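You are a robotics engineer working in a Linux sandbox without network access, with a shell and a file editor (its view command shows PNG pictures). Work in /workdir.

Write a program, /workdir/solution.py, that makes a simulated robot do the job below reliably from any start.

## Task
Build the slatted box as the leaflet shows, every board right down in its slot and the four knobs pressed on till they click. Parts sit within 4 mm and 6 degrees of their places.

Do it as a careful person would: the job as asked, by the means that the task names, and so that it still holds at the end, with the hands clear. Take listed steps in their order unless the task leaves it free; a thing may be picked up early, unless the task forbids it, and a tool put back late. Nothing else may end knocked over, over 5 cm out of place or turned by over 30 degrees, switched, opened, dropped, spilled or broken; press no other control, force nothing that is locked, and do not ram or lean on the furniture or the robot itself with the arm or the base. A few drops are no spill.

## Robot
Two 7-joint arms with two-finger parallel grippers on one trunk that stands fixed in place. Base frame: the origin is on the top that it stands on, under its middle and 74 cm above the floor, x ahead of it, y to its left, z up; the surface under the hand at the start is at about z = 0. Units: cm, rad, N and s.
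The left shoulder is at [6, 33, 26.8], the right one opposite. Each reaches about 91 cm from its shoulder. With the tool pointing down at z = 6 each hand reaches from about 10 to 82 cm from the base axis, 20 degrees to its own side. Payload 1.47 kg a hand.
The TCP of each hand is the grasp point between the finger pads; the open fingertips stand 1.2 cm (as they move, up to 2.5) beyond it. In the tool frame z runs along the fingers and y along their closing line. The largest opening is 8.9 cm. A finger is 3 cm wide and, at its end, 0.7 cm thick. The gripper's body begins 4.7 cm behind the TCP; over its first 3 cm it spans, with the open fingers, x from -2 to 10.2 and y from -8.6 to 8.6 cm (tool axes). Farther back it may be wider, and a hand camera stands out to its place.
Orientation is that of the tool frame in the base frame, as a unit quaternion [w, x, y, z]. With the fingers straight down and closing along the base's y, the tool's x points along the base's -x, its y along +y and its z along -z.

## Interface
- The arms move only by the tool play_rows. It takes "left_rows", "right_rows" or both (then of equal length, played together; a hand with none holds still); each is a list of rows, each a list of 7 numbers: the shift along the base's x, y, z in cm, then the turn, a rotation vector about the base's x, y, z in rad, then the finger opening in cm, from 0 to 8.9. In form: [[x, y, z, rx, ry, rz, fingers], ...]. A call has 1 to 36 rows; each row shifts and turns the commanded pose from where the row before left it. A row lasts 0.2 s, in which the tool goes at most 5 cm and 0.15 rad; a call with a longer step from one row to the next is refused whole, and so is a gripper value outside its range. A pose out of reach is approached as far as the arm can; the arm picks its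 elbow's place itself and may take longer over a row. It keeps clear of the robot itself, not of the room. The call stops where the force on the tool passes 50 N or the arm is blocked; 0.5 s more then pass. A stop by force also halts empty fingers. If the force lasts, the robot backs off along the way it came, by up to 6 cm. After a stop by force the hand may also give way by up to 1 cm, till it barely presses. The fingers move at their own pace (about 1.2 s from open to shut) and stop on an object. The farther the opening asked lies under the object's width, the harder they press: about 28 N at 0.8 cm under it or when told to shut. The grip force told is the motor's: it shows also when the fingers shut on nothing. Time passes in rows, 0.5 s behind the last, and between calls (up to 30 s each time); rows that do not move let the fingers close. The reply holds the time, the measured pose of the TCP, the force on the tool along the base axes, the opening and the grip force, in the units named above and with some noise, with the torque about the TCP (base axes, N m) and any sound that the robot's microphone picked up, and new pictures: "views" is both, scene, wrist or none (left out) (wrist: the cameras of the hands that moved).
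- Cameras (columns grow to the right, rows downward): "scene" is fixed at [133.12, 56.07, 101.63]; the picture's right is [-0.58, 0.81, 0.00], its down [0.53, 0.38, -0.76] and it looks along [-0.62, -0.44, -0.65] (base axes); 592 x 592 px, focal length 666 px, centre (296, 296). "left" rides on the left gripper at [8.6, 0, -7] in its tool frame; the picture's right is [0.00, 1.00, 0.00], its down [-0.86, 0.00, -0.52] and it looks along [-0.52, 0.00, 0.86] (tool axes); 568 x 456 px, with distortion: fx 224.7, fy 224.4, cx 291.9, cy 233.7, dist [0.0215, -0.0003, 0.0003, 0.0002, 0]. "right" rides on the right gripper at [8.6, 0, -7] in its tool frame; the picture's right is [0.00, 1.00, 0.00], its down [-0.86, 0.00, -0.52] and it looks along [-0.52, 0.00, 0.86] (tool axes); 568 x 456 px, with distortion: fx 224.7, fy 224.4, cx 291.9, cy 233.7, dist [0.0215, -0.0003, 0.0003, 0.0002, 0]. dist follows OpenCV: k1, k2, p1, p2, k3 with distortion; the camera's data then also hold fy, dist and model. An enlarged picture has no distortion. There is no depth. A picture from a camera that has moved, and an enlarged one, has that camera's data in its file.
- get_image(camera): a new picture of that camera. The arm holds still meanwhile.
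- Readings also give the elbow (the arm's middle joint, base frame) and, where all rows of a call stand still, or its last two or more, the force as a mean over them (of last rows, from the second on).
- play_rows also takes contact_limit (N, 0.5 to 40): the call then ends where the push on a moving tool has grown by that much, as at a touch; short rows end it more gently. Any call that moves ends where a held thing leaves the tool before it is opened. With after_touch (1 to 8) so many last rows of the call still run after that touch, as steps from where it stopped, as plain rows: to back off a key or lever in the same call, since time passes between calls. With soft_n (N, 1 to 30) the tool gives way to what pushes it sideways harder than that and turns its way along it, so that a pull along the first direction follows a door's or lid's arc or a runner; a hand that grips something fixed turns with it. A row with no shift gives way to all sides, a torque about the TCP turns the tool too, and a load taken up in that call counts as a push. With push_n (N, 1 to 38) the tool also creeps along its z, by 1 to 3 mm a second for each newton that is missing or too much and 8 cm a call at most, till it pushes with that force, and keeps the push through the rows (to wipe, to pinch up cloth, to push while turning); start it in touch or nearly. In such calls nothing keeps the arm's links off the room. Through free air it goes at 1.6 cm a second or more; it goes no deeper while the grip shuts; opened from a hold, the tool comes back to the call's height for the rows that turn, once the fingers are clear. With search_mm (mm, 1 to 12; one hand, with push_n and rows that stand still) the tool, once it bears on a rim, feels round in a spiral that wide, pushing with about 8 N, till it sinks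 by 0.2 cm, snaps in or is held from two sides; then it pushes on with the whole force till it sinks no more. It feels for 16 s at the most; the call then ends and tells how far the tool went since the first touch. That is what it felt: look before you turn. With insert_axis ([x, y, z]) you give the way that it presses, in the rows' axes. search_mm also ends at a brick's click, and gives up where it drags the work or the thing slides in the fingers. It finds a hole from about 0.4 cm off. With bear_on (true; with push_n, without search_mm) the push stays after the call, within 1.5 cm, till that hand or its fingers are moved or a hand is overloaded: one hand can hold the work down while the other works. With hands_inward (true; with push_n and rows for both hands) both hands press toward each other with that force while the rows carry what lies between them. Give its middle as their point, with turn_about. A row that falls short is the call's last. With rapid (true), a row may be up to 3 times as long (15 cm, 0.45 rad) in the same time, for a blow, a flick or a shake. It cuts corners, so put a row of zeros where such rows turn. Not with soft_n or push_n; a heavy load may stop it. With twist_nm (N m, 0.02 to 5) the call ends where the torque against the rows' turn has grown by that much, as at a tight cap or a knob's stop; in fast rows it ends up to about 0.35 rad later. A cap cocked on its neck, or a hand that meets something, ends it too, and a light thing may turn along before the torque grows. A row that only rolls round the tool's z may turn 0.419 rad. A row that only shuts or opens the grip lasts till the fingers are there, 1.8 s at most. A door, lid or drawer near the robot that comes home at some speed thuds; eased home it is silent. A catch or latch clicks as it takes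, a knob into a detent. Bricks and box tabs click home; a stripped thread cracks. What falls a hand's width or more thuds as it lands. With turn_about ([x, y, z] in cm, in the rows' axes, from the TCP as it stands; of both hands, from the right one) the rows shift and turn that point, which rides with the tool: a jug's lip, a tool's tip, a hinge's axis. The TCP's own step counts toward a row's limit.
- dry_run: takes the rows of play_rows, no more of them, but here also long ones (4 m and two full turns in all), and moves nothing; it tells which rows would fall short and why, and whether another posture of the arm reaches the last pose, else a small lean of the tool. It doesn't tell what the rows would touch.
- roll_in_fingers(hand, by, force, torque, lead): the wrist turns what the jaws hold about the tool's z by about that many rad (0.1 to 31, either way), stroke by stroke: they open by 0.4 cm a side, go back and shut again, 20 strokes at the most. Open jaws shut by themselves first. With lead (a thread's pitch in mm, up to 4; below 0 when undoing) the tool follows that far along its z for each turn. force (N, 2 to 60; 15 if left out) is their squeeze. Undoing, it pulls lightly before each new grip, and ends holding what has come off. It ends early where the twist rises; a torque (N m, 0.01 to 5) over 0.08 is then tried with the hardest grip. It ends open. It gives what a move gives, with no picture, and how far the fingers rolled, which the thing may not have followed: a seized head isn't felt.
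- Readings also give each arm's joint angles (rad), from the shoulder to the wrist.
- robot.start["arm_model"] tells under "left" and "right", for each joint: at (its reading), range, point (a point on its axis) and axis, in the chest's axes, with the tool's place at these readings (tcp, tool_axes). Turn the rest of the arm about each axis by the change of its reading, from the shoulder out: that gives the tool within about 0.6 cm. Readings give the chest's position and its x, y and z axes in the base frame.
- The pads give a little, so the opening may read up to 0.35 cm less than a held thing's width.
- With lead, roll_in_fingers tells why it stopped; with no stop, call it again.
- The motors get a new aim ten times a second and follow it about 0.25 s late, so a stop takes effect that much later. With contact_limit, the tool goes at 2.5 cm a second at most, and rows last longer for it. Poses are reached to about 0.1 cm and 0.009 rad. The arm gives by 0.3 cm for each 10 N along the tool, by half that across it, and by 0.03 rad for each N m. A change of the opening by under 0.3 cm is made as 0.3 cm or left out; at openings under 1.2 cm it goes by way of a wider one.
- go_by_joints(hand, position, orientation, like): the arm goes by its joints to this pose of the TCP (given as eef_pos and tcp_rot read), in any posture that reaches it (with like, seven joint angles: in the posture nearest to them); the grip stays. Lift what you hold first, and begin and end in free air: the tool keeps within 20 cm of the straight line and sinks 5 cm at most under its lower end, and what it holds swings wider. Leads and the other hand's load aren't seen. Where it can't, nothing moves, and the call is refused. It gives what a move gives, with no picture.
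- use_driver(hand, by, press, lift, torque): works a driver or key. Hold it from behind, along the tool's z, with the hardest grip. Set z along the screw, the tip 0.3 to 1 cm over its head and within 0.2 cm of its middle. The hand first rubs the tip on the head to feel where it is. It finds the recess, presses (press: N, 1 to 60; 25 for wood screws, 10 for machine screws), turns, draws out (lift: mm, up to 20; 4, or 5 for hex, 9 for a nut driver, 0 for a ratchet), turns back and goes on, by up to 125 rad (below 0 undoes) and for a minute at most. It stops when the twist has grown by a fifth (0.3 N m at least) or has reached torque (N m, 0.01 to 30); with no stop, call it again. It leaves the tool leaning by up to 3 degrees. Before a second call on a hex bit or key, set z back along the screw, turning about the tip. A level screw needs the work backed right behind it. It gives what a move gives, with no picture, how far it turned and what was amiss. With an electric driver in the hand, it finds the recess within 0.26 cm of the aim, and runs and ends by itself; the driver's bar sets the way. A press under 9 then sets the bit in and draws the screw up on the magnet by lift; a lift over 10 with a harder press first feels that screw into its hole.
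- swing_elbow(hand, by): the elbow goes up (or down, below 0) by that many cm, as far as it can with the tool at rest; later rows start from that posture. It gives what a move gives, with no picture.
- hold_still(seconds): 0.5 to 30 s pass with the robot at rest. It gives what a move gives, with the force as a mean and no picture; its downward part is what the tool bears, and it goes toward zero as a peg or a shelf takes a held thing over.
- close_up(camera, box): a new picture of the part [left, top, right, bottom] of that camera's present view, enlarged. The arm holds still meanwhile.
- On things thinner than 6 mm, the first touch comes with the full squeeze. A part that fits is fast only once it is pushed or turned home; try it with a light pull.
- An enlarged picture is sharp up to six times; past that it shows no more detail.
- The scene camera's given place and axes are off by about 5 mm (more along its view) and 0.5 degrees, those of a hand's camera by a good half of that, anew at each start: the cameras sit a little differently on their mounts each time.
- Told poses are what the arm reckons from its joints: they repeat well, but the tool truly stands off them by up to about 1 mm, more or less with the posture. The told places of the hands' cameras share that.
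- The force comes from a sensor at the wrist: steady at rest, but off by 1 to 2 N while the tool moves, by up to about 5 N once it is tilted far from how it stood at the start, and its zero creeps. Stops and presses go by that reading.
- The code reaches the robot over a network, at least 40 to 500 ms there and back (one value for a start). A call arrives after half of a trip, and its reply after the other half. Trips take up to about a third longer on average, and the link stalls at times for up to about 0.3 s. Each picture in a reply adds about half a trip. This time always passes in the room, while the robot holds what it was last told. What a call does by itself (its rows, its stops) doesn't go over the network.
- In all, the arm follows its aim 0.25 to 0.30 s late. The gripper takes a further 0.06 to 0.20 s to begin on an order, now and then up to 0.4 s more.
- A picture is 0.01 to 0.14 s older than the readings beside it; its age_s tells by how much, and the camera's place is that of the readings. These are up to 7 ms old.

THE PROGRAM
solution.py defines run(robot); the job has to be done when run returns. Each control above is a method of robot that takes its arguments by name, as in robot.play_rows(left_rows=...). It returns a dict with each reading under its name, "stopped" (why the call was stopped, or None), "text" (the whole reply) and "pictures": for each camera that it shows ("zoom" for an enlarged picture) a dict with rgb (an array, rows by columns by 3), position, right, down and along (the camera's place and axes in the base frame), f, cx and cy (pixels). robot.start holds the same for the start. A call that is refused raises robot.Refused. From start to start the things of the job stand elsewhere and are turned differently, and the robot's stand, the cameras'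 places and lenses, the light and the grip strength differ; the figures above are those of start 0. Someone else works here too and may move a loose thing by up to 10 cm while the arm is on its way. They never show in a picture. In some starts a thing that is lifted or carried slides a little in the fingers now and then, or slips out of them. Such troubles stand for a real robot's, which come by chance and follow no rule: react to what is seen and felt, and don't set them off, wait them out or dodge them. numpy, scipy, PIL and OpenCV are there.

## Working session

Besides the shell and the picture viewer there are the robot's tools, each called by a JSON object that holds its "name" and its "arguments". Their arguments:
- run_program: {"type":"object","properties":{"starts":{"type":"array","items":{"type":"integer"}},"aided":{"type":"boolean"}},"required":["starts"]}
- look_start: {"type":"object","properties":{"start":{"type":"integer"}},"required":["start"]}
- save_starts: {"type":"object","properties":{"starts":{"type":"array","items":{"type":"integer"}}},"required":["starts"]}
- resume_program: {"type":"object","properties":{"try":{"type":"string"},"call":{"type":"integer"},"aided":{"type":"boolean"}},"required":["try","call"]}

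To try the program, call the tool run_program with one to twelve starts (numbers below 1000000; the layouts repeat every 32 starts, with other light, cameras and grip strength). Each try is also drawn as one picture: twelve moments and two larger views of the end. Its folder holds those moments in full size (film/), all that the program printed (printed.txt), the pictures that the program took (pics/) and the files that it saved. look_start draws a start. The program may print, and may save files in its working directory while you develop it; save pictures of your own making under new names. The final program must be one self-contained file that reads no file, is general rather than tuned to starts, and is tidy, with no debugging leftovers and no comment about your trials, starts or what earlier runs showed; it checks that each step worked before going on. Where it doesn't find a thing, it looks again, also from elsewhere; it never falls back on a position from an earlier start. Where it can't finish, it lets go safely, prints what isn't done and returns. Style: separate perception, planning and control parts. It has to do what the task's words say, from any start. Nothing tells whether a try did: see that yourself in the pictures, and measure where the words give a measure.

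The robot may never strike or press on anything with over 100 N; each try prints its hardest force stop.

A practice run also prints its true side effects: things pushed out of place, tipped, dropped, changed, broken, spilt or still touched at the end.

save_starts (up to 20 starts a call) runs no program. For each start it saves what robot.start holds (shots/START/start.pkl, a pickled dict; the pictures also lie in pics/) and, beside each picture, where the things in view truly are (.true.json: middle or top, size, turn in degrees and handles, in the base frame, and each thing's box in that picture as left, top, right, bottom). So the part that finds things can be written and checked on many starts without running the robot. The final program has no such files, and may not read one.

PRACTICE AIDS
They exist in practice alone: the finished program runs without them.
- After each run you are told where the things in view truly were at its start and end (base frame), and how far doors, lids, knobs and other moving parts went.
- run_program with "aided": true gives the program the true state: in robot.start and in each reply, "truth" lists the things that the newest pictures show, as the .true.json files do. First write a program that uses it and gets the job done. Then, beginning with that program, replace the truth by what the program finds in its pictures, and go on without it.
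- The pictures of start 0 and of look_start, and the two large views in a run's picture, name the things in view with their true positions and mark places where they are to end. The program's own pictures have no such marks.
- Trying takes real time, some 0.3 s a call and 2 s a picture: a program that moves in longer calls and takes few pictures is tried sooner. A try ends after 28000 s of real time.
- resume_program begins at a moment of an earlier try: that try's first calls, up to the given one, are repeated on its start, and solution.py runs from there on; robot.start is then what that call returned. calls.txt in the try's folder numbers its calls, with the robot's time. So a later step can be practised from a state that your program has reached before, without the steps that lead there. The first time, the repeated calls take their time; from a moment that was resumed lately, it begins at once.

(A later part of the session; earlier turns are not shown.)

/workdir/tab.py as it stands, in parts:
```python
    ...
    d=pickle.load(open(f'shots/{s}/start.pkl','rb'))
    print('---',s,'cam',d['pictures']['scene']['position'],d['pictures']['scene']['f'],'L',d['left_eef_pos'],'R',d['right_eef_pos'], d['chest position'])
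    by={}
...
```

View /workdir/pics/m1.png

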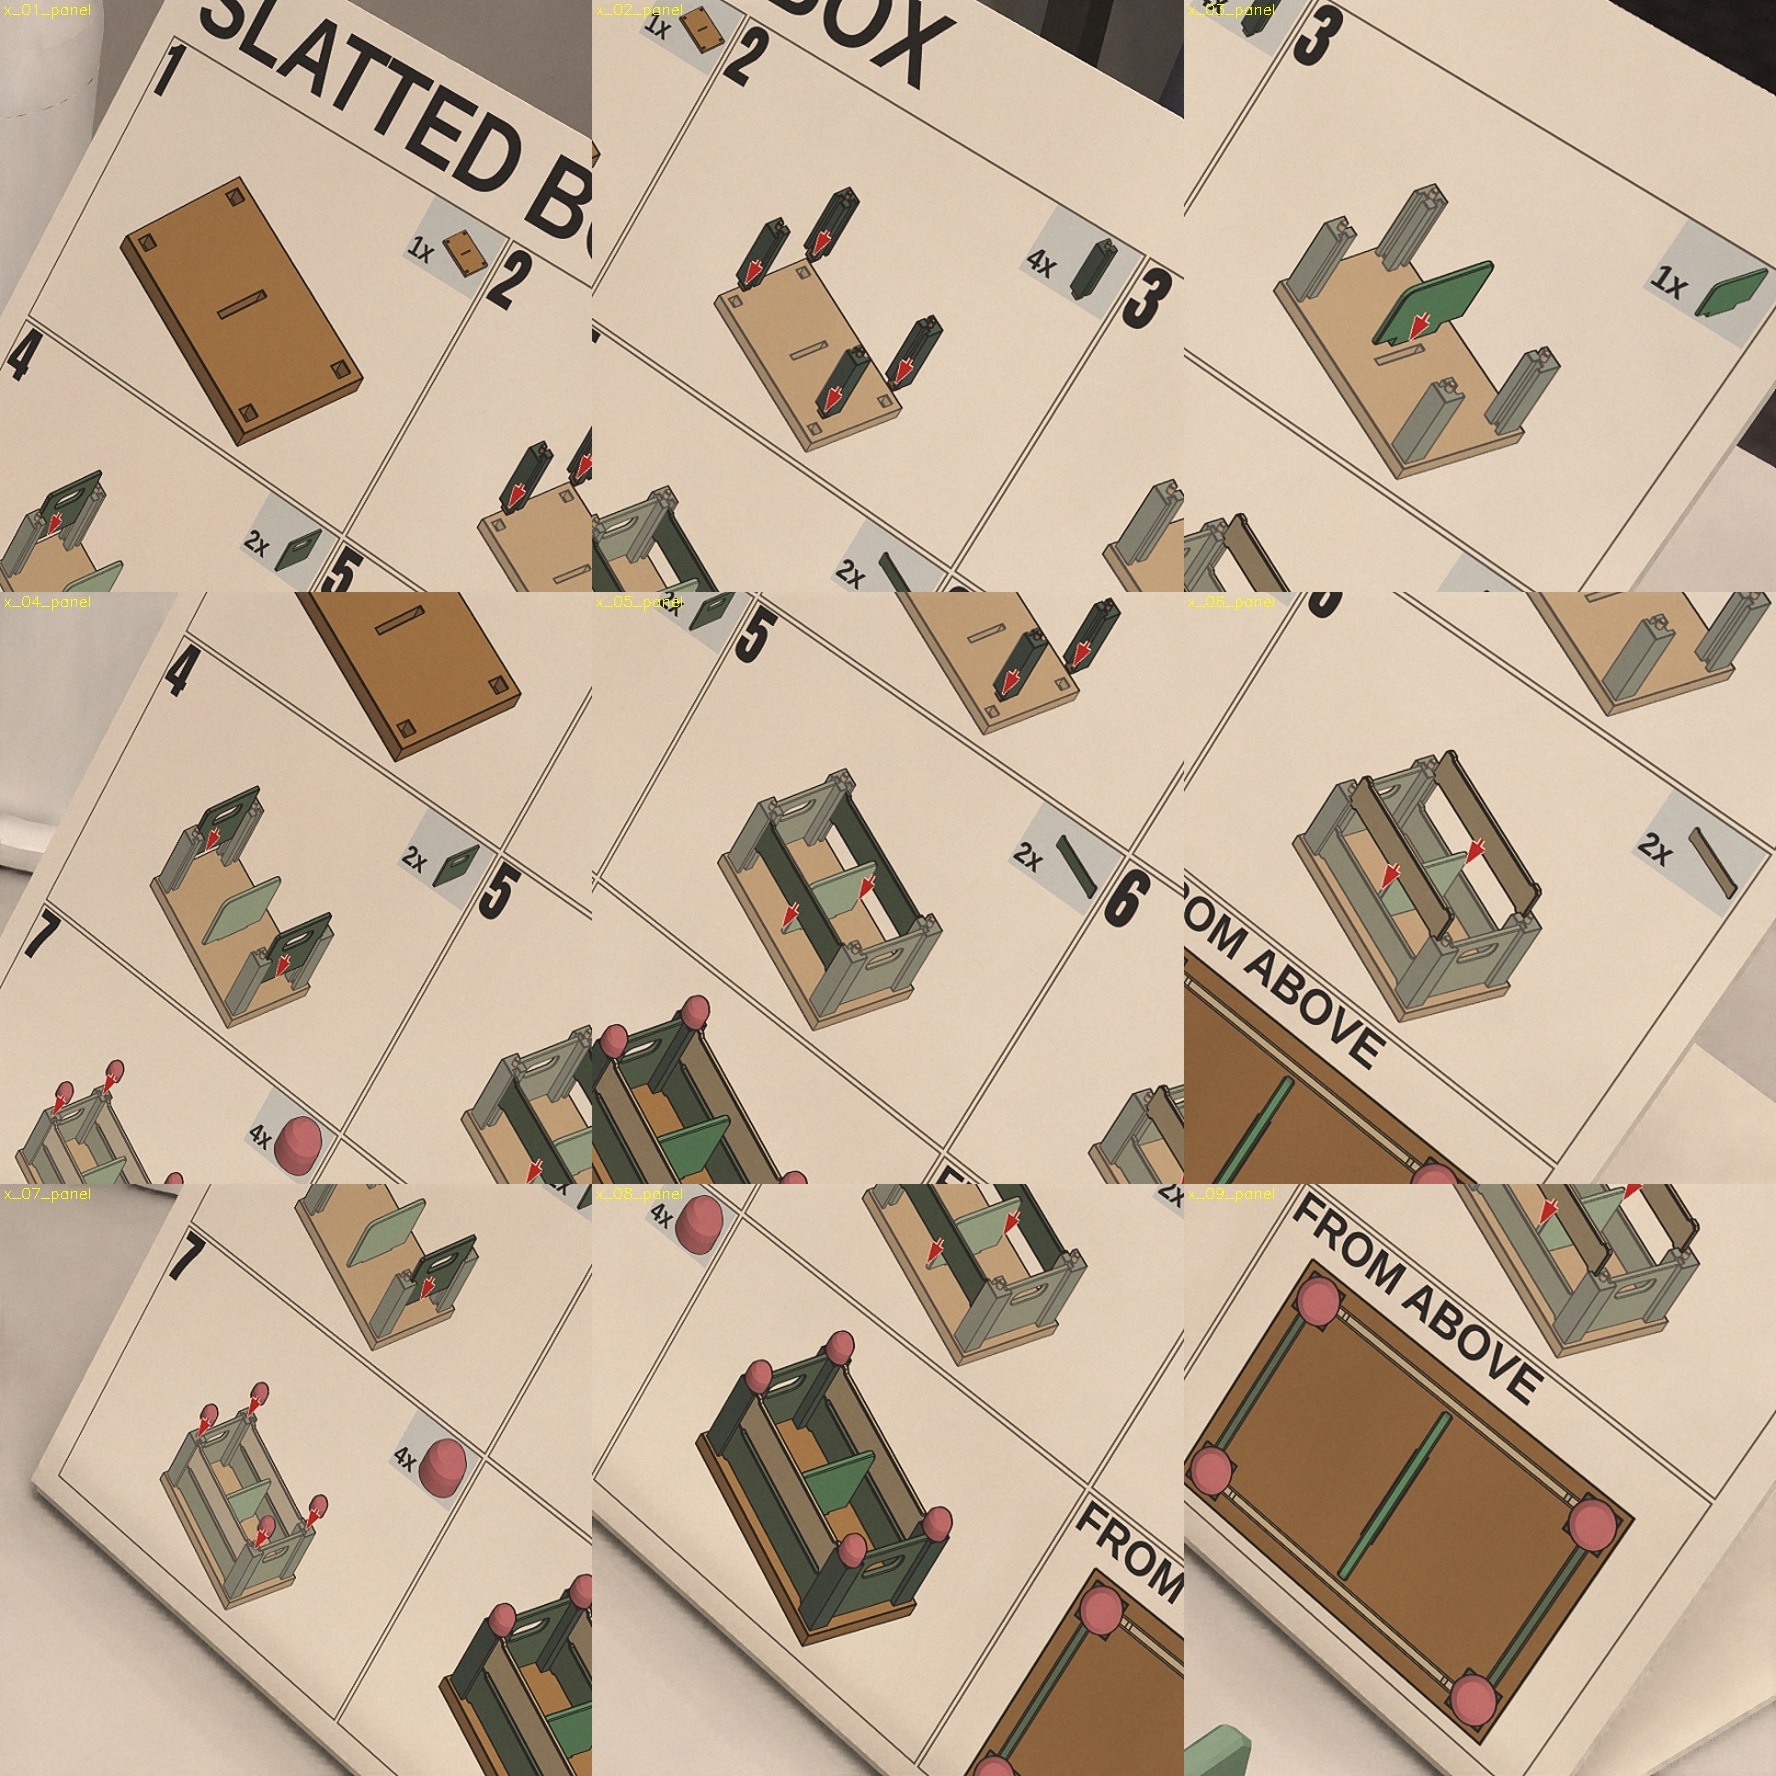

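View /workdir/pics/m2.png

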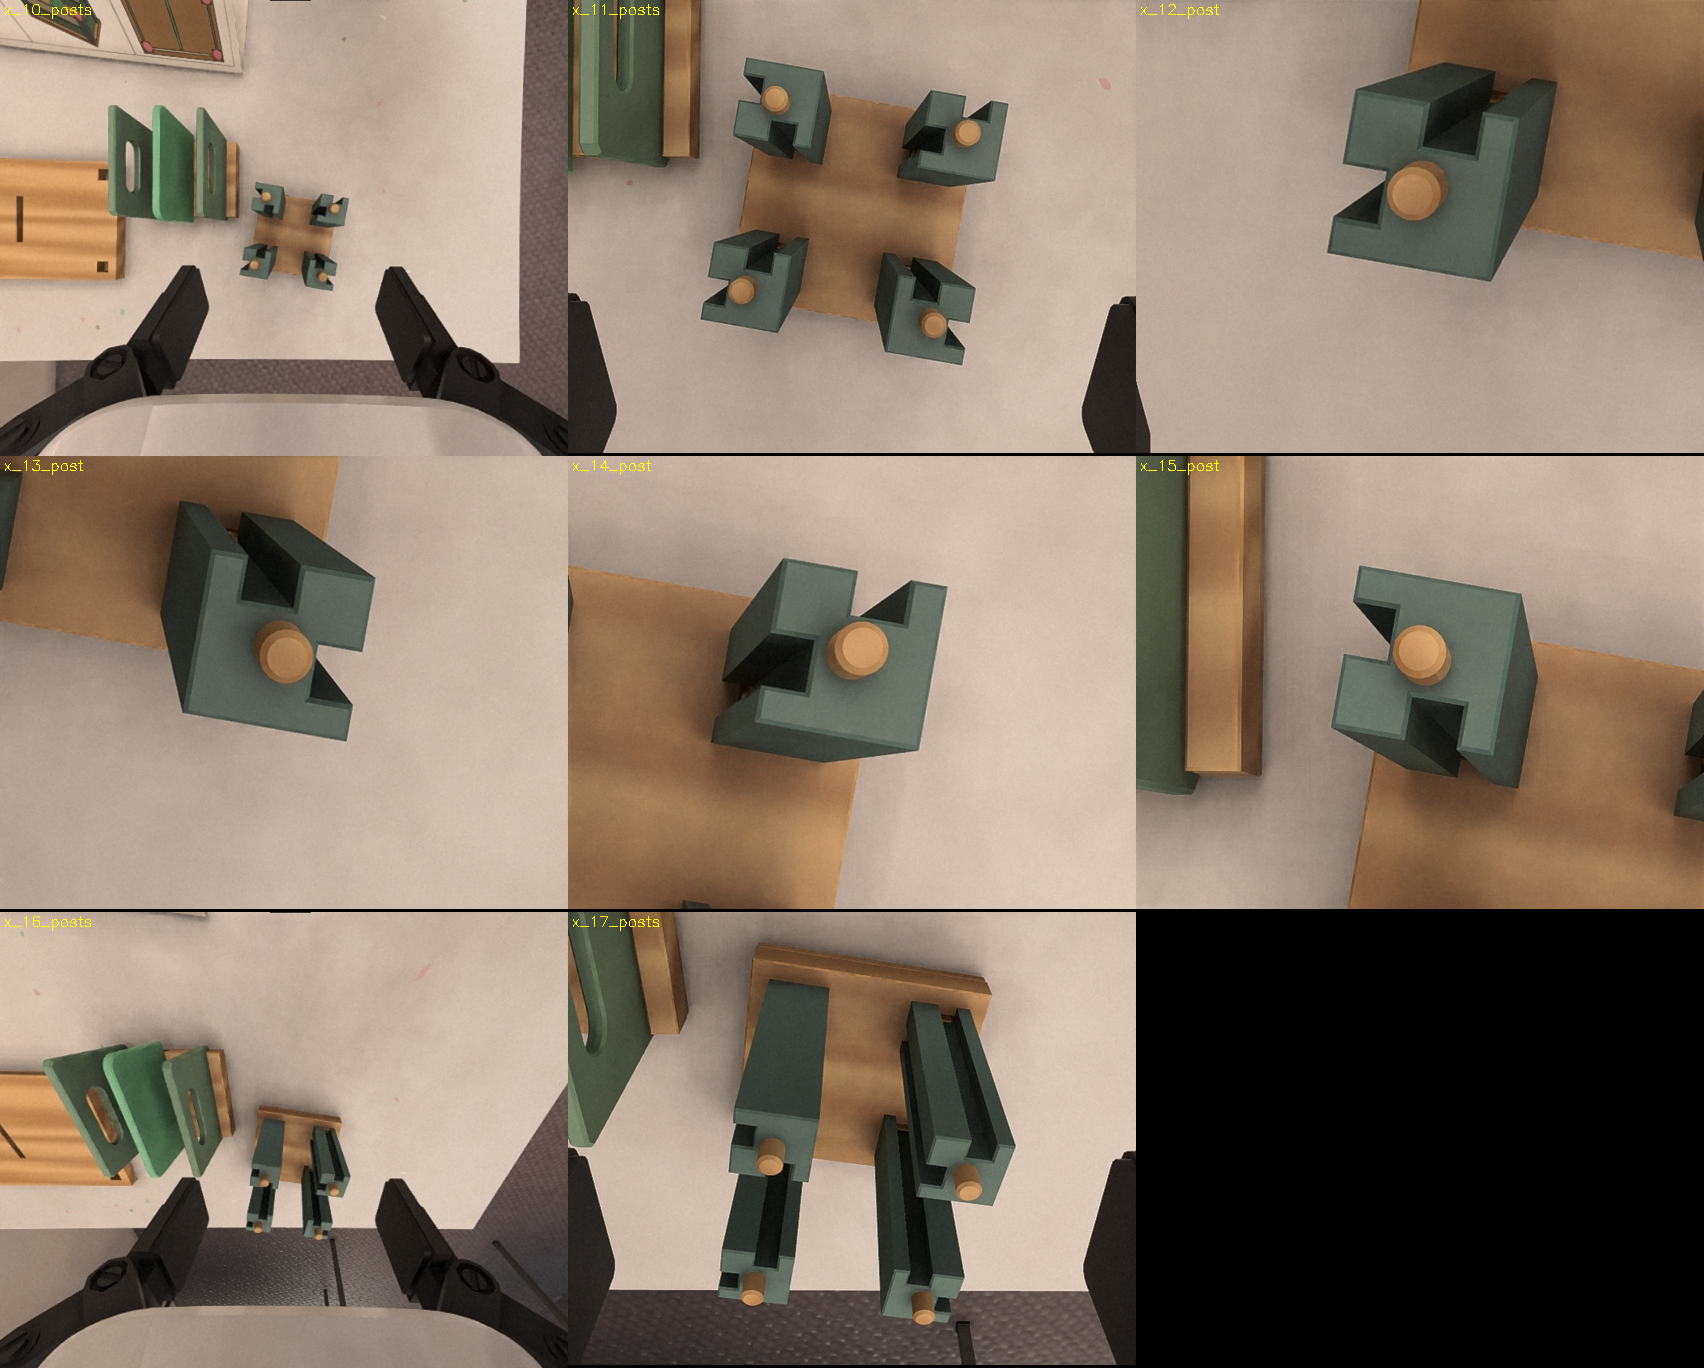

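View /workdir/pics/m3.png

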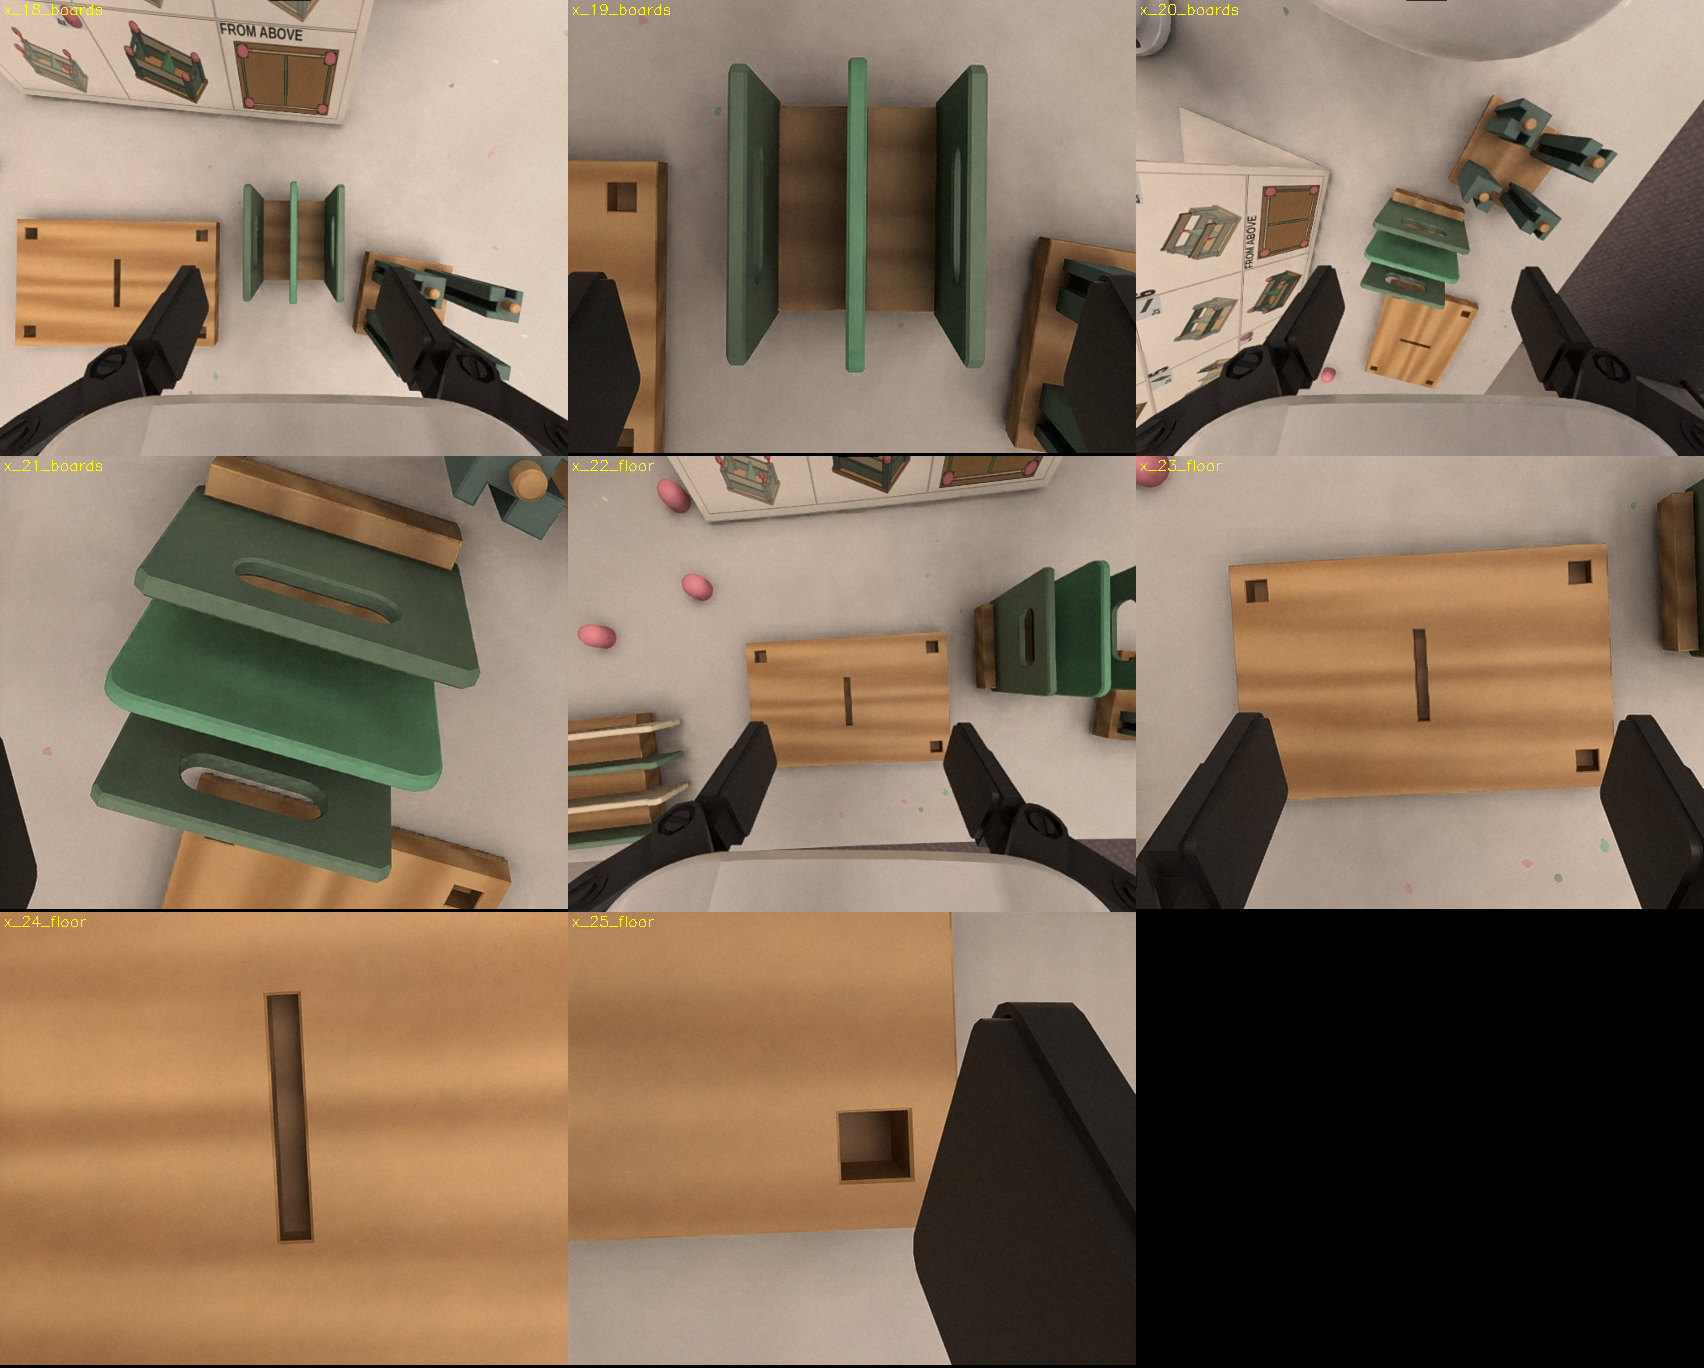

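View /workdir/pics/m4.png

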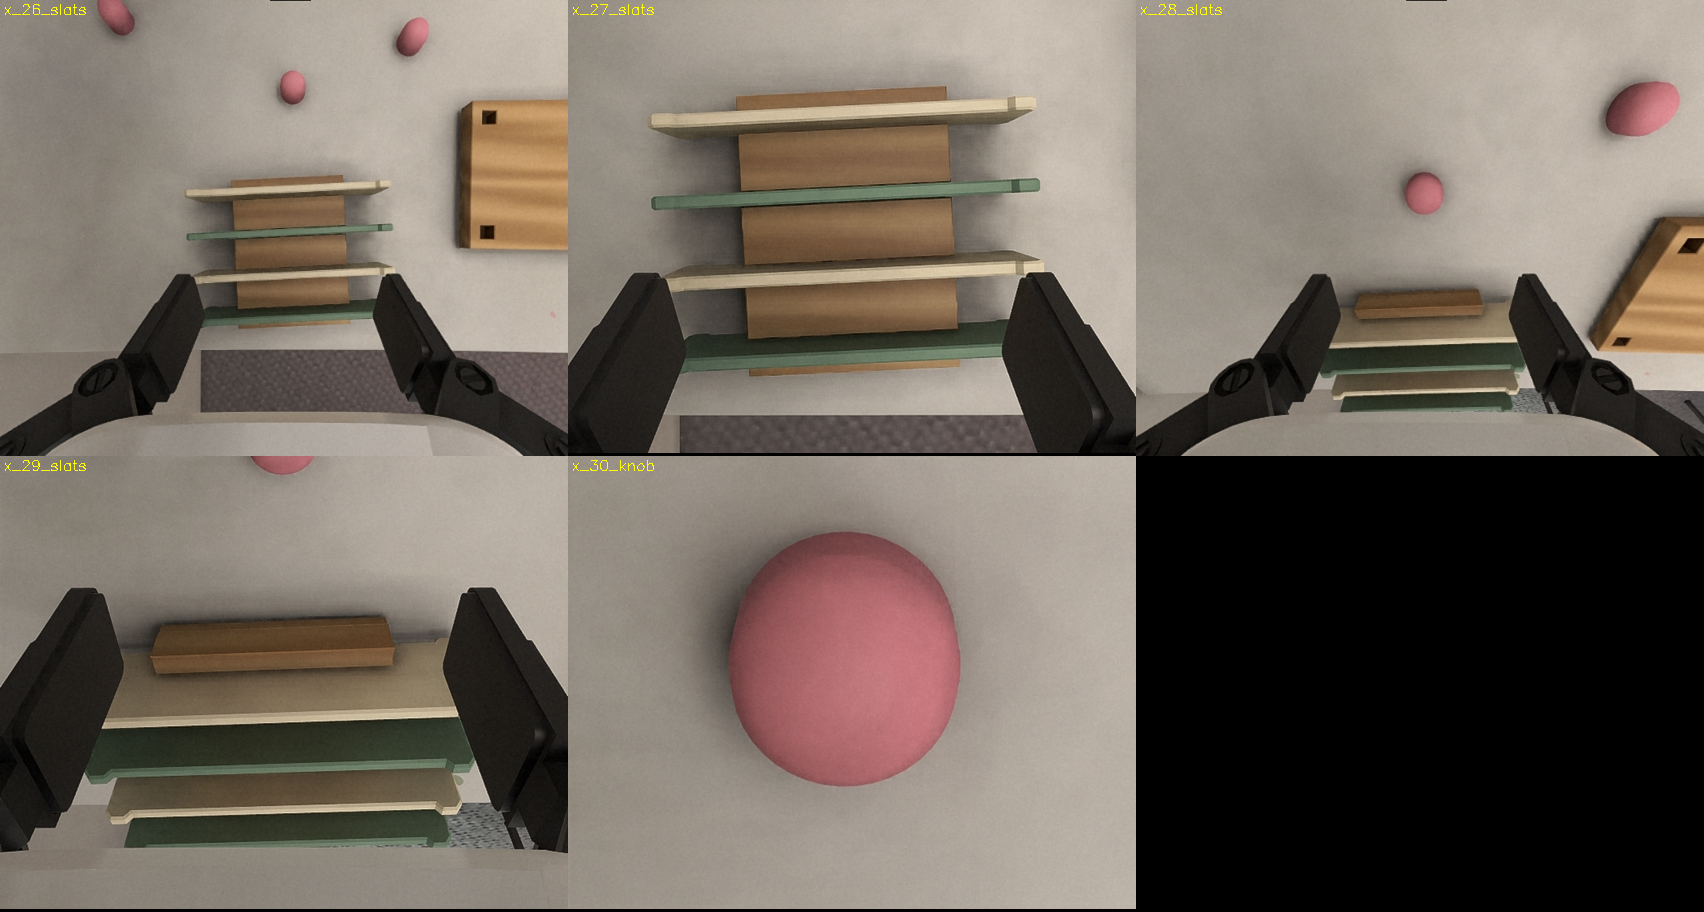

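```bash
cd /workdir; cat > geo.py <<'E'
import numpy as np,pickle,cv2
def ray(c,u,v):
    u=np.asarray(u,float);v=np.asarray(v,float)
    x=(u-c['cx'])/c['f']; y=(v-c['cy'])/c.get('fy',c['f'])
    if 'dist' in c:
        K=np.array([[c['f'],0,c['cx']],[0,c['fy'],c['cy']],[0,0,1]])
        p=cv2.undistortPoints(np.stack([u,v],-1).reshape(-1,1,2),K,np.array(c['dist'])).reshape(u.shape+(2,)); x,y=p[...,0],p[...,1]
    return x[...,None]*c['right']+y[...,None]*c['down']+c['along']
def onz(c,u,v,z):
    d=ray(c,u,v); return c['position']+d*((z-c['position'][2])/d[...,2])[...,None]
def proj(c,P):
    d=np.array(P,float)-c['position']; x=(d@c['right'])/(d@c['along']); y=(d@c['down'])/(d@c['along'])
    if 'dist' in c:
        k1,k2,p1,p2,k3=c['dist']; r=x*x+y*y; g=1+k1*r+k2*r*r+k3*r**3
        x,y=x*g+2*p1*x*y+p2*(r+2*x*x), y*g+p1*(r+2*y*y)+2*p2*x*y
    return np.stack([c['cx']+c['f']*x,c['cy']+c.get('fy',c['f'])*y],-1)
def rect(c,org,ex,ey,hx,hy,s,grid=1.0):
    """rectify plane; s px per cm"""
    org,ex,ey=map(lambda a:np.array(a,float),(org,ex,ey))
    X,Y=np.meshgrid(np.arange(-hx*s,hx*s+1)/s,np.arange(-hy*s,hy*s+1)/s)
    p=proj(c,org+X[...,None]*ex+Y[...,None]*ey).astype(np.float32)
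    im=cv2.remap(np.ascontiguousarray(c['rgb'][:,:,::-1]),p[...,0],p[...,1],cv2.INTER_CUBIC)
    if grid:
        o=im.copy()
        for g in np.arange(-np.floor(hx/grid)*grid,hx+1e-6,grid):
            cv2.line(o,(int(round((g+hx)*s)),0),(int(round((g+hx)*s)),im.shape[0]),(255,255,0),1); cv2.putText(im,'%g'%round(g,2),(int((g+hx)*s),10),0,0.35,(255,0,0))
        for g in np.arange(-np.floor(hy/grid)*grid,hy+1e-6,grid):
            cv2.line(o,(0,int(round((g+hy)*s))),(im.shape[1],int(round((g+hy)*s))),(255,255,0),1); cv2.putText(im,'%g'%round(g,2),(0,int((g+hy)*s)),0,0.35,(255,0,0))
        im=cv2.addWeighted(im,0.75,o,0.25,0)
    return im
E
python3 -c "
from geo import *
S=pickle.load(open('runs/005_start5/S.pkl','rb'))
for i,(n,c,r) in enumerate(S):
    if 'dist' in c:
        h='left' if i<25 else 'right'
        print(i+1,n,r[h+'_eef_pos'],r[h+'_tcp_rot'],r[h+'_joint angles'],r['stopped'],[ (k,v) for k,v in r.items() if 'allow' in k], c['position'])
print(S[19][2]['text'])
c=S[22][1]
for p in [(110,124),(133,146),(432,105),(455,128),(440,293),(463,316),(93,110),(470,88),(277,173),(294,264)]: print(p,onz(c,*p,1.8))
c=S[23][1]
for p in [(264,81),(300,80),(278,331),(314,329)]: print(p,onz(c,*p,1.8))
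c=S[24][1]
for p in [(268,199),(343,196),(271,272),(346,269)]: print(p,onz(c,*p,1.8))
a=np.radians(170); ex=[np.cos(a),np.sin(a),0]; ey=[np.sin(a),-np.cos(a),0]
P=[[54.6,25.3],[55.6,31.4],[49.5,32.4],[48.4,26.3]]
for z in (11.4,):
  cv2.imwrite('pics/m1.png',np.hstack([rect(S[11+k][1],P[k]+[z],ex,ey,2,2,110,0.5) for k in range(4)]))
"

```

```text
10 posts [55.07, 28.73, 22.02] [-0.269, -0.002, 0.963, 0.001] [2.581, -0.833, -2.073, 1.229, -0.482, 1.955, -2.686] None [("left joints allow a turn about the tool's z of", [0.524, -5.934]), ("right joints allow a turn about the tool's z of", [6.283, -0.873])] [51.26 28.61 32.44]
16 posts [44.0, 28.77, 19.91] [0.002, 0.003, 1.0, -0.001] [1.3, -0.581, -1.063, 2.368, -0.555, 1.141, -2.581] None [("left joints allow a turn about the tool's z of", [0.873, -6.109]), ("right joints allow a turn about the tool's z of", [6.283, -0.873])] [35.31 28.81 26.89]
18 boards [46.96, 15.0, 20.03] [-0.268, 0.004, 0.963, -0.004] [0.92, 0.482, -0.75, 1.607, 0.401, 1.733, -3.061] None [("left joints allow a turn about the tool's z of", [0.0, -6.283]), ("right joints allow a turn about the tool's z of", [6.283, -0.873])] [43.18 15.14 30.49]
20 boards [45.06, 23.38, 23.31] [-0.052, 0.601, 0.798, 0.001] [-0.508, 1.963, 2.536, 2.004, -1.497, 2.67, -3.063] None [("left joints allow a turn about the tool's z of", [0.0, -6.283]), ("right joints allow a turn about the tool's z of", [6.283, -0.873])] [43.24 31.16 31.03]
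22 floor [51.41, -5.55, 19.46] [-0.252, 0.038, 0.967, -0.004] [0.389, 1.354, 1.836, 0.365, -1.319, 2.217, -2.265] None [("left joints allow a turn about the tool's z of", [0.698, 0.0]), ("right joints allow a turn about the tool's z of", [6.283, -0.873])] [47.24 -5.02 29.79]
26 slats [60.03, -39.55, 16.14] [-0.266, 0.0, 0.964, -0.001] [2.588, -1.079, -2.079, 0.934, -0.756, 2.032, -2.889] None [("left joints allow a turn about the tool's z of", [1.047, -5.76]), ("right joints allow a turn about the tool's z of", [6.283, -0.175])] [ 56.2  -39.51  26.51]
28 slats [42.06, -39.2, 9.87] [-0.001, -0.001, 1.0, 0.002] [1.293, -0.885, -1.419, 2.506, -1.016, 1.114, -2.564] None [("left joints allow a turn about the tool's z of", [1.047, -5.76]), ("right joints allow a turn about the tool's z of", [6.283, -0.524])] [ 33.42 -39.21  16.82]
t: 20.6
left_eef_pos: [45.06, 23.38, 23.31]
left_tcp_rot: [-0.052, 0.601, 0.798, 0.001]
left_wrist_force: [-0.2, 0.1, 0.1]
left_torque: [-0.01, -0.02, -0.01]
left_opening: 8.88
left_finger_force: 0.0
left_joint angles: [-0.508, 1.963, 2.536, 2.004, -1.497, 2.67, -3.063]
left_elbow: [32.58, 44.31, 19.61]
left hand out of reach, approached as far as the arm can: row 12 (row 12: joint 7 at its end (1 is at the shoulder); short by 0.8 cm and 0.122 rad)
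right_eef_pos: [39.93, -44.96, 32.06]
right_tcp_rot: [0.0, -0.001, 1.0, 0.0]
right_wrist_force: [-0.2, 0.0, 0.0]
right_torque: [0.01, -0.02, -0.01]
right_opening: 8.88
right_finger_force: 0.0
right_joint angles: [1.025, -0.867, -0.899, 2.121, -0.642, 1.639, -2.85]
right_elbow: [-1.0, -52.4, 48.2]
left joints allow a turn about the tool's z of: [0.0, -6.283]
chest position: [-0.01, -0.0, 26.81]
chest axes: [[1.0, 0.0, 0.0], [0.0, 1.0, 0.0], [0.0, 0.0, 1.0]]
(110, 124) [ 42.40250791 -18.61720523   1.8       ]
(133, 146) [ 43.96562774 -17.19961517   1.8       ]
(432, 105) [42.74830063  2.62472084  1.8       ]
(455, 128) [44.34188844  4.01474433  1.8       ]
(440, 293) [55.07813683  2.40528921  1.8       ]
(463, 316) [56.70097335  3.81612528  1.8       ]
(93, 110) [ 41.39643591 -19.67753389   1.8       ]
(470, 88) [41.84115354  5.12457832  1.8       ]
(277, 173) [46.43253084 -7.76466069  1.8       ]
(294, 264) [52.53148009 -7.07620053  1.8       ]
(264, 81) [46.42845104 -7.82039421  1.8       ]
(300, 80) [46.46668292 -6.93822341  1.8       ]
(278, 331) [52.59310042 -7.92400913  1.8       ]
(314, 329) [52.60138002 -7.03347532  1.8       ]
(268, 199) [55.09812957  2.34631198  1.8       ]
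(343, 196) [55.13337387  3.91561452  1.8       ]
(271, 272) [56.65705552  2.31631054  1.8       ]
(346, 269) [56.68984142  3.88858323  1.8       ]
```

View /workdir/pics/m1.png

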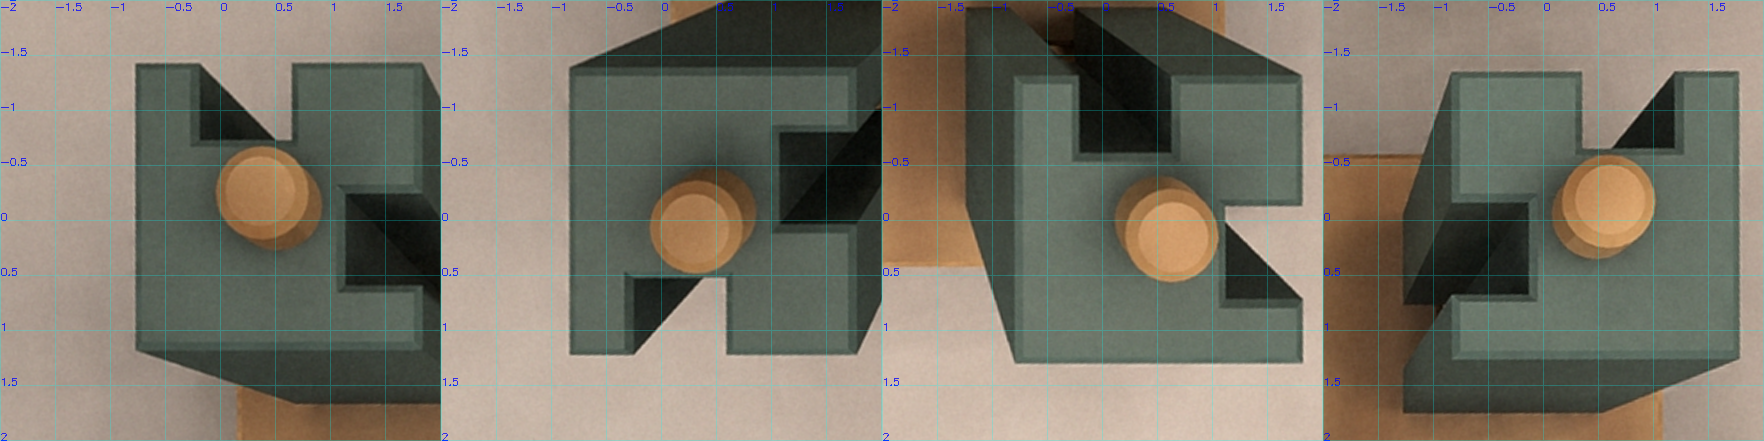

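```bash
cd /workdir; cat > lib1.py <<'E'
import numpy as np, pickle, json, cv2
from scipy.spatial.transform import Rotation as Rot
SH={'left':np.array([6,33.]),'right':np.array([6,-33.])}
def quat2R(q): return Rot.from_quat([q[1],q[2],q[3],q[0]])
def tool(psi,tilt=0.0):
    return Rot.from_euler('z',psi,degrees=True)*Rot.from_euler('y',-tilt,degrees=True)*Rot.from_quat([1,0,0,0])
def wrap(a): return (a+180)%360-180
def azim(h,p): return np.degrees(np.arctan2(p[1]-SH[h][1],p[0]-SH[h][0]))
def proj(c,P):
    d=np.array(P,float)-c['position']; return np.array([c['cx']+c['f']*(d@c['right'])/(d@c['along']), c['cy']+c['f']*(d@c['down'])/(d@c['along'])])
class R:
    def __init__(s,robot):
        s.robot=robot; s.last=dict(robot.start); s.open={h:min(8.9,s.last[h+'_opening']) for h in('left','right')}; s.S=[]
    def pos(s,h): return np.array(s.last[h+'_eef_pos'],float)
    def rot(s,h): return quat2R(s.last[h+'_tcp_rot'])
    def pt(s,h):
        M=s.rot(h).as_matrix(); psi=np.degrees(np.arctan2(M[0,1],-M[1,1])); 
        return psi, np.degrees(np.arctan2(M[2,0],-M[2,2]))
    def upd(s,r,h=None,tag=''):
        s.last.update(r)
        if h: print(tag,h,r['t'],r[h+'_eef_pos'],np.round(s.pt(h),2),'F',r[h+'_wrist_force'],'T',r[h+'_torque'],'op',r[h+'_opening'],r[h+'_finger_force'],'q',r[h+'_joint angles'],r['stopped'],[l for l in r['text'].split('\n') if not any(l.startswith(k) for k in('t:','left_','right_','chest','left joints','right joints'))])
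        return r
    def go(s,h,p,psi=None,tilt=None,op=None,step=3.0,tag='',**kw):
        if op is not None: s.open[h]=op
        p0=s.pos(h); p=np.array(p,float); a0,t0=s.pt(h)
        if psi is None: psi=a0
        if tilt is None: tilt=t0
        a0=azim(h,p0)+wrap(a0-azim(h,p0)); psi=azim(h,p)+wrap(psi-azim(h,p))
        n=int(max(1,np.ceil(np.linalg.norm(p-p0)/step),np.ceil(np.hypot(psi-a0,tilt-t0)/7.5)))
        rows=[]; pr=s.rot(h)
        for k in range(1,n+1):
            nr=tool(a0+(psi-a0)*k/n,t0+(tilt-t0)*k/n); rows.append(list((p-p0)/n)+list((nr*pr.inv()).as_rotvec())+[s.open[h]]); pr=nr
        while rows:
            r=s.upd(s.robot.play_rows(**{h+'_rows':rows[:36]},**kw),h,tag+' go %s %.1f %.1f ->'%(np.round(p,2),psi,tilt)); rows=rows[36:]
        return r
    def grip(s,h,op):
        s.open[h]=op
        return s.upd(s.robot.play_rows(**{h+'_rows':[[0]*6+[op]]}),h,'grip')
    def keep(s,a,name):
        for k,v in a['pictures'].items():
            s.S.append((name,v,dict((k2,v2) for k2,v2 in s.last.items() if k2!='pictures')))
            cv2.imwrite(f'x_{len(s.S)-1:02d}_{name}.png',v['rgb'][:,:,::-1])
        return list(a['pictures'].values())[0]
    def zoom(s,h,c,P,w,name):
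        u,v=proj(c,P); H=w*456/568 if h!='scene' else w
        W_,H_=(568,456) if h!='scene' else (592,592)
        u=np.clip(u,w/2,W_-w/2); v=np.clip(v,H/2,H_-H/2)
        return s.keep(s.robot.close_up(camera=h,box=[int(u-w/2),int(v-H/2),int(u+w/2),int(v+H/2)]),name)
    def save(s): pickle.dump(s.S,open('S.pkl','wb'))
E
cat lib1.py > solution.py; cat >> solution.py <<'E'
def run(robot):
    r=R(robot); sc=robot.start['pictures']['scene']
    T={}
    for t in robot.start['truth']: T.setdefault(t['name'],[]).append(t)
    def show(h,name,dz,w):
        P=np.array([55,5 if h=='left' else -5,24.])
        d=sc['position']-P; a=np.degrees(np.arctan2(d[1],d[0]))
        p=r.pos(h); r.go(h,[p[0],p[1],24])
        r.go(h,P,a-90)
        r.keep(robot.get_image(camera=h),name+'_hand')
        r.zoom('scene',sc,P+[0,0,dz],w,name)
        r.zoom('scene',sc,P+[0,0,2*dz+2 if name!='knob' else -1],60,name)
        return P,a
    def pick(h,c,psi,z,op):
        r.go(h,[c[0],c[1],24],psi,0,op)
        r.go(h,[c[0],c[1],z+3]); r.go(h,[c[0],c[1],z],psi,0); r.go(h,[c[0],c[1],z],psi,0); r.grip(h,0.0)
        return r.pos(h)
    def back(h,p,psi,op):
        r.go(h,[p[0],p[1],24],psi,0); r.go(h,p+[0,0,3],psi,0); r.go(h,p+[0,0,3],psi,0); r.go(h,p+[0,0,-.2],psi,0,step=.5,contact_limit=5); r.grip(h,op); r.go(h,[p[0],p[1],24])
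    r.go('right',[40,-45,30],90)
    h='left'
    t=T['corner post'][0]; p=pick(h,t['centre'],t['yaw']+180,11.0,4.2); P,a=show(h,'post',-4,110)
    for k in range(3):
        r.go(h,r.pos(h)+[0.05,0,0]); 
    for k in range(3):
        r.upd(robot.play_rows(left_rows=[[0,0.05,0,0,0,0,0]]),h,'dy .05')
    r.go(h,P,a); r.zoom('scene',sc,P+[0,0,0],160,'gripper')
    back(h,p,t['yaw']+180,4.2)
    t=T['divider board'][0]; p=pick(h,t['centre'],t['yaw']+180,10.0,2.6); show(h,'divider',-4,130); back(h,p,t['yaw']+180,2.6)
    t=T['end board'][0]; p=pick(h,t['centre'],t['yaw']+180,10.0,2.6); show(h,'end',-4,130); back(h,p,t['yaw']+180,2.6)
    r.go(h,[35,45,30],-60)
    h='right'
    t=T['side slat'][0]; p=pick(h,t['centre'],t['yaw'],5.2,2.6); show(h,'slat',-2,190); back(h,p,t['yaw'],2.6)
    t=T['post knob'][1]; p=pick(h,t['centre'],0,2.6,5); P,a=show(h,'knob',-1,110)
    r.go(h,P,a,60); r.zoom('scene',sc,P,60,'knob');
    r.go(h,P,a,100); r.zoom('scene',sc,P,60,'knob');
    r.go(h,P,a,0)
    back(h,p,0,5)
    r.save()
E
```

```text
(no output)
```

{"name": "run_program", "arguments": {"starts": [1], "aided": true}}

```text
start 1: the program ran to its end; ended at 139 s after 95 calls; force stops 0; side effects: none; picture: runs/006_start1/film.png
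truly, at the start (base frame, cm): mortised floor board middle [50.0, -1.4, 0.9], turned 89.0 degrees; corner post middle [62.5, 35.3, 6.8], turned -151.0 degrees; corner post middle [59.5, 40.8, 6.8], turned 119.0 degrees; corner post middle [54.1, 37.8, 6.8], turned -151.0 degrees; corner post middle [57.0, 32.3, 6.8], turned -61.0 degrees; side slat middle [60.1, -27.6, 2.8], turned 80.0 degrees; side slat middle [68.4, -29.1, 2.8], turned 80.0 degrees; side slat middle [64.3, -28.3, 2.8], turned 80.0 degrees; side slat middle [56.0, -26.8, 2.8], turned 80.0 degrees; end board middle [57.1, 17.3, 5.4], turned -177.0 degrees; end board middle [56.6, 25.9, 5.4], turned -177.0 degrees; divider board middle [56.9, 21.6, 5.4], turned -177.0 degrees; post knob middle [37.5, -48.4, 1.2], turned 86.0 degrees; post knob middle [44.0, -40.0, 1.2], turned -4.0 degrees; post knob middle [50.0, -36.8, 1.2], turned -86.0 degrees; post knob middle [49.5, -21.3, 1.2], turned -113.0 degrees
truly, at the end (base frame, cm): mortised floor board middle [50.0, -1.4, 0.9], turned 89.0 degrees; corner post middle [62.5, 35.2, 6.8], turned -151.0 degrees; corner post middle [59.5, 40.8, 6.8], turned 119.0 degrees; corner post middle [54.0, 37.8, 6.8], turned -151.0 degrees; corner post middle [57.0, 32.3, 6.8], turned -61.0 degrees; side slat middle [60.1, -27.6, 2.8], turned 80.0 degrees; side slat middle [68.4, -29.1, 2.8], turned 80.0 degrees; side slat middle [64.2, -28.3, 2.8], turned 80.0 degrees; side slat middle [56.0, -26.8, 2.8], turned 80.0 degrees; end board middle [57.1, 17.3, 5.4], turned -177.0 degrees; end board middle [56.6, 25.9, 5.4], turned -177.0 degrees; divider board middle [56.9, 21.6, 5.4], turned -177.0 degrees; post knob middle [37.5, -48.4, 1.2], turned 86.0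 degrees; post knob middle [43.9, -40.1, 1.2], turned -3.0 degrees; post knob middle [50.0, -36.8, 1.2], turned -86.0 degrees; post knob middle [49.5, -21.3, 1.2], turned -113.0 degrees
78, -0.588, 2.557, 0.232, 0.445, -0.353] None []
 go [ 43.89 -40.03  24.  ] -0.1 0.1 -> right 114.0 [43.94, -40.05, 24.03] [-0.11  0.11] F [0.2, 0.1, -0.3] T [-0.01, 0.01, 0.0] op 2.8 27.6 q [0.476, -0.354, -0.595, 2.297, -0.213, 1.148, 0.002] None []
 go [55. -5. 24.] -27.3 0.1 -> right 117.2 [55.03, -4.87, 24.12] [-27.07   0.08] F [0.1, 0.3, -0.3] T [-0.04, 0.0, -0.01] op 2.8 27.8 q [0.759, 0.323, -0.283, 1.602, 0.094, 1.227, 0.932] None []
 go [55. -5. 24.] 62.7 60.0 -> right 121.4 [55.05, -5.05, 23.93] [62.35 60.17] F [-0.1, -0.2, 0.1] T [-0.05, 0.01, -0.03] op 2.8 27.9 q [0.763, 0.019, -0.382, 2.265, 1.676, 0.604, -2.094] None []
 go [55. -5. 24.] 62.7 100.0 -> right 123.3 [54.96, -5.1, 23.98] [ 62.71 100.02] F [-0.2, 0.0, 0.0] T [-0.05, -0.01, -0.03] op 2.8 28.1 q [0.658, 0.3, -0.48, 2.41, 2.307, 1.545, -2.7] None []
 go [55. -5. 24.] 62.7 0.0 -> right 126.9 [54.92, -4.96, 24.03] [62.67 -0.14] F [0.2, 0.2, -0.2] T [-0.04, 0.03, 0.0] op 2.8 28.2 q [0.885, 0.339, -0.436, 1.602, 0.152, 1.236, -0.672] None []
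 go [ 43.89 -40.03  24.  ] 0.0 0.0 -> right 130.1 [43.9, -39.96, 23.92] [0. 0.] F [-0.1, 0.3, -0.2] T [-0.04, -0.01, 0.0] op 2.8 28.0 q [0.592, -0.384, -0.691, 2.299, -0.265, 1.159, 0.045] None []
 go [ 43.89 -40.03   5.58] 0.0 0.0 -> right 132.1 [43.91, -40.09, 5.66] [0. 0.] F [-0.2, 0.0, 0.1] T [-0.01, -0.03, 0.0] op 2.8 27.7 q [0.679, 0.08, -0.852, 2.548, 0.126, 0.545, -0.279] None []
 go [ 43.89 -40.03   5.58] 0.0 0.0 -> right 132.9 [43.91, -39.99, 5.55] [0. 0.] F [0.1, -0.2, 0.0] T [0.02, 0.01, 0.01] op 2.8 27.7 q [0.679, 0.086, -0.848, 2.55, 0.133, 0.541, -0.283] None []
 go [ 43.89 -40.03   2.38] 0.0 0.0 -> right 135.3 [43.89, -40.03, 2.57] [-0.    0.11] F [0.2, 0.0, 0.5] T [-0.03, 0.02, 0.0] op 2.85 28.0 q [0.618, 0.206, -0.756, 2.555, 0.309, 0.452, -0.405] stopped in row 7 (right hand): the force on the tool changed by as much as was asked; the commanded pose now lies on the row's line, as far along as the tool got ["stopped in row 7 (right hand): the force on the tool changed by as much as was asked; the commanded pose now lies on the row's line, as far along as the tool got"]
grip right 136.7 [43.89, -40.02, 2.57] [-0.    0.11] F [0.1, 0.1, 0.0] T [-0.02, 0.02, 0.0] op 5.04 0.1 q [0.618, 0.206, -0.756, 2.555, 0.309, 0.452, -0.405] None []
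 go [ 43.89 -40.03  24.  ] -0.0 0.1 -> right 138.9 [43.82, -40.07, 24.02] [0.   0.11] F [-0.1, 0.1, 0.1] T [-0.01, -0.03, 0.01] op 5.04 0.1 q [0.611, -0.394, -0.712, 2.297, -0.272, 1.164, 0.049] None []
```

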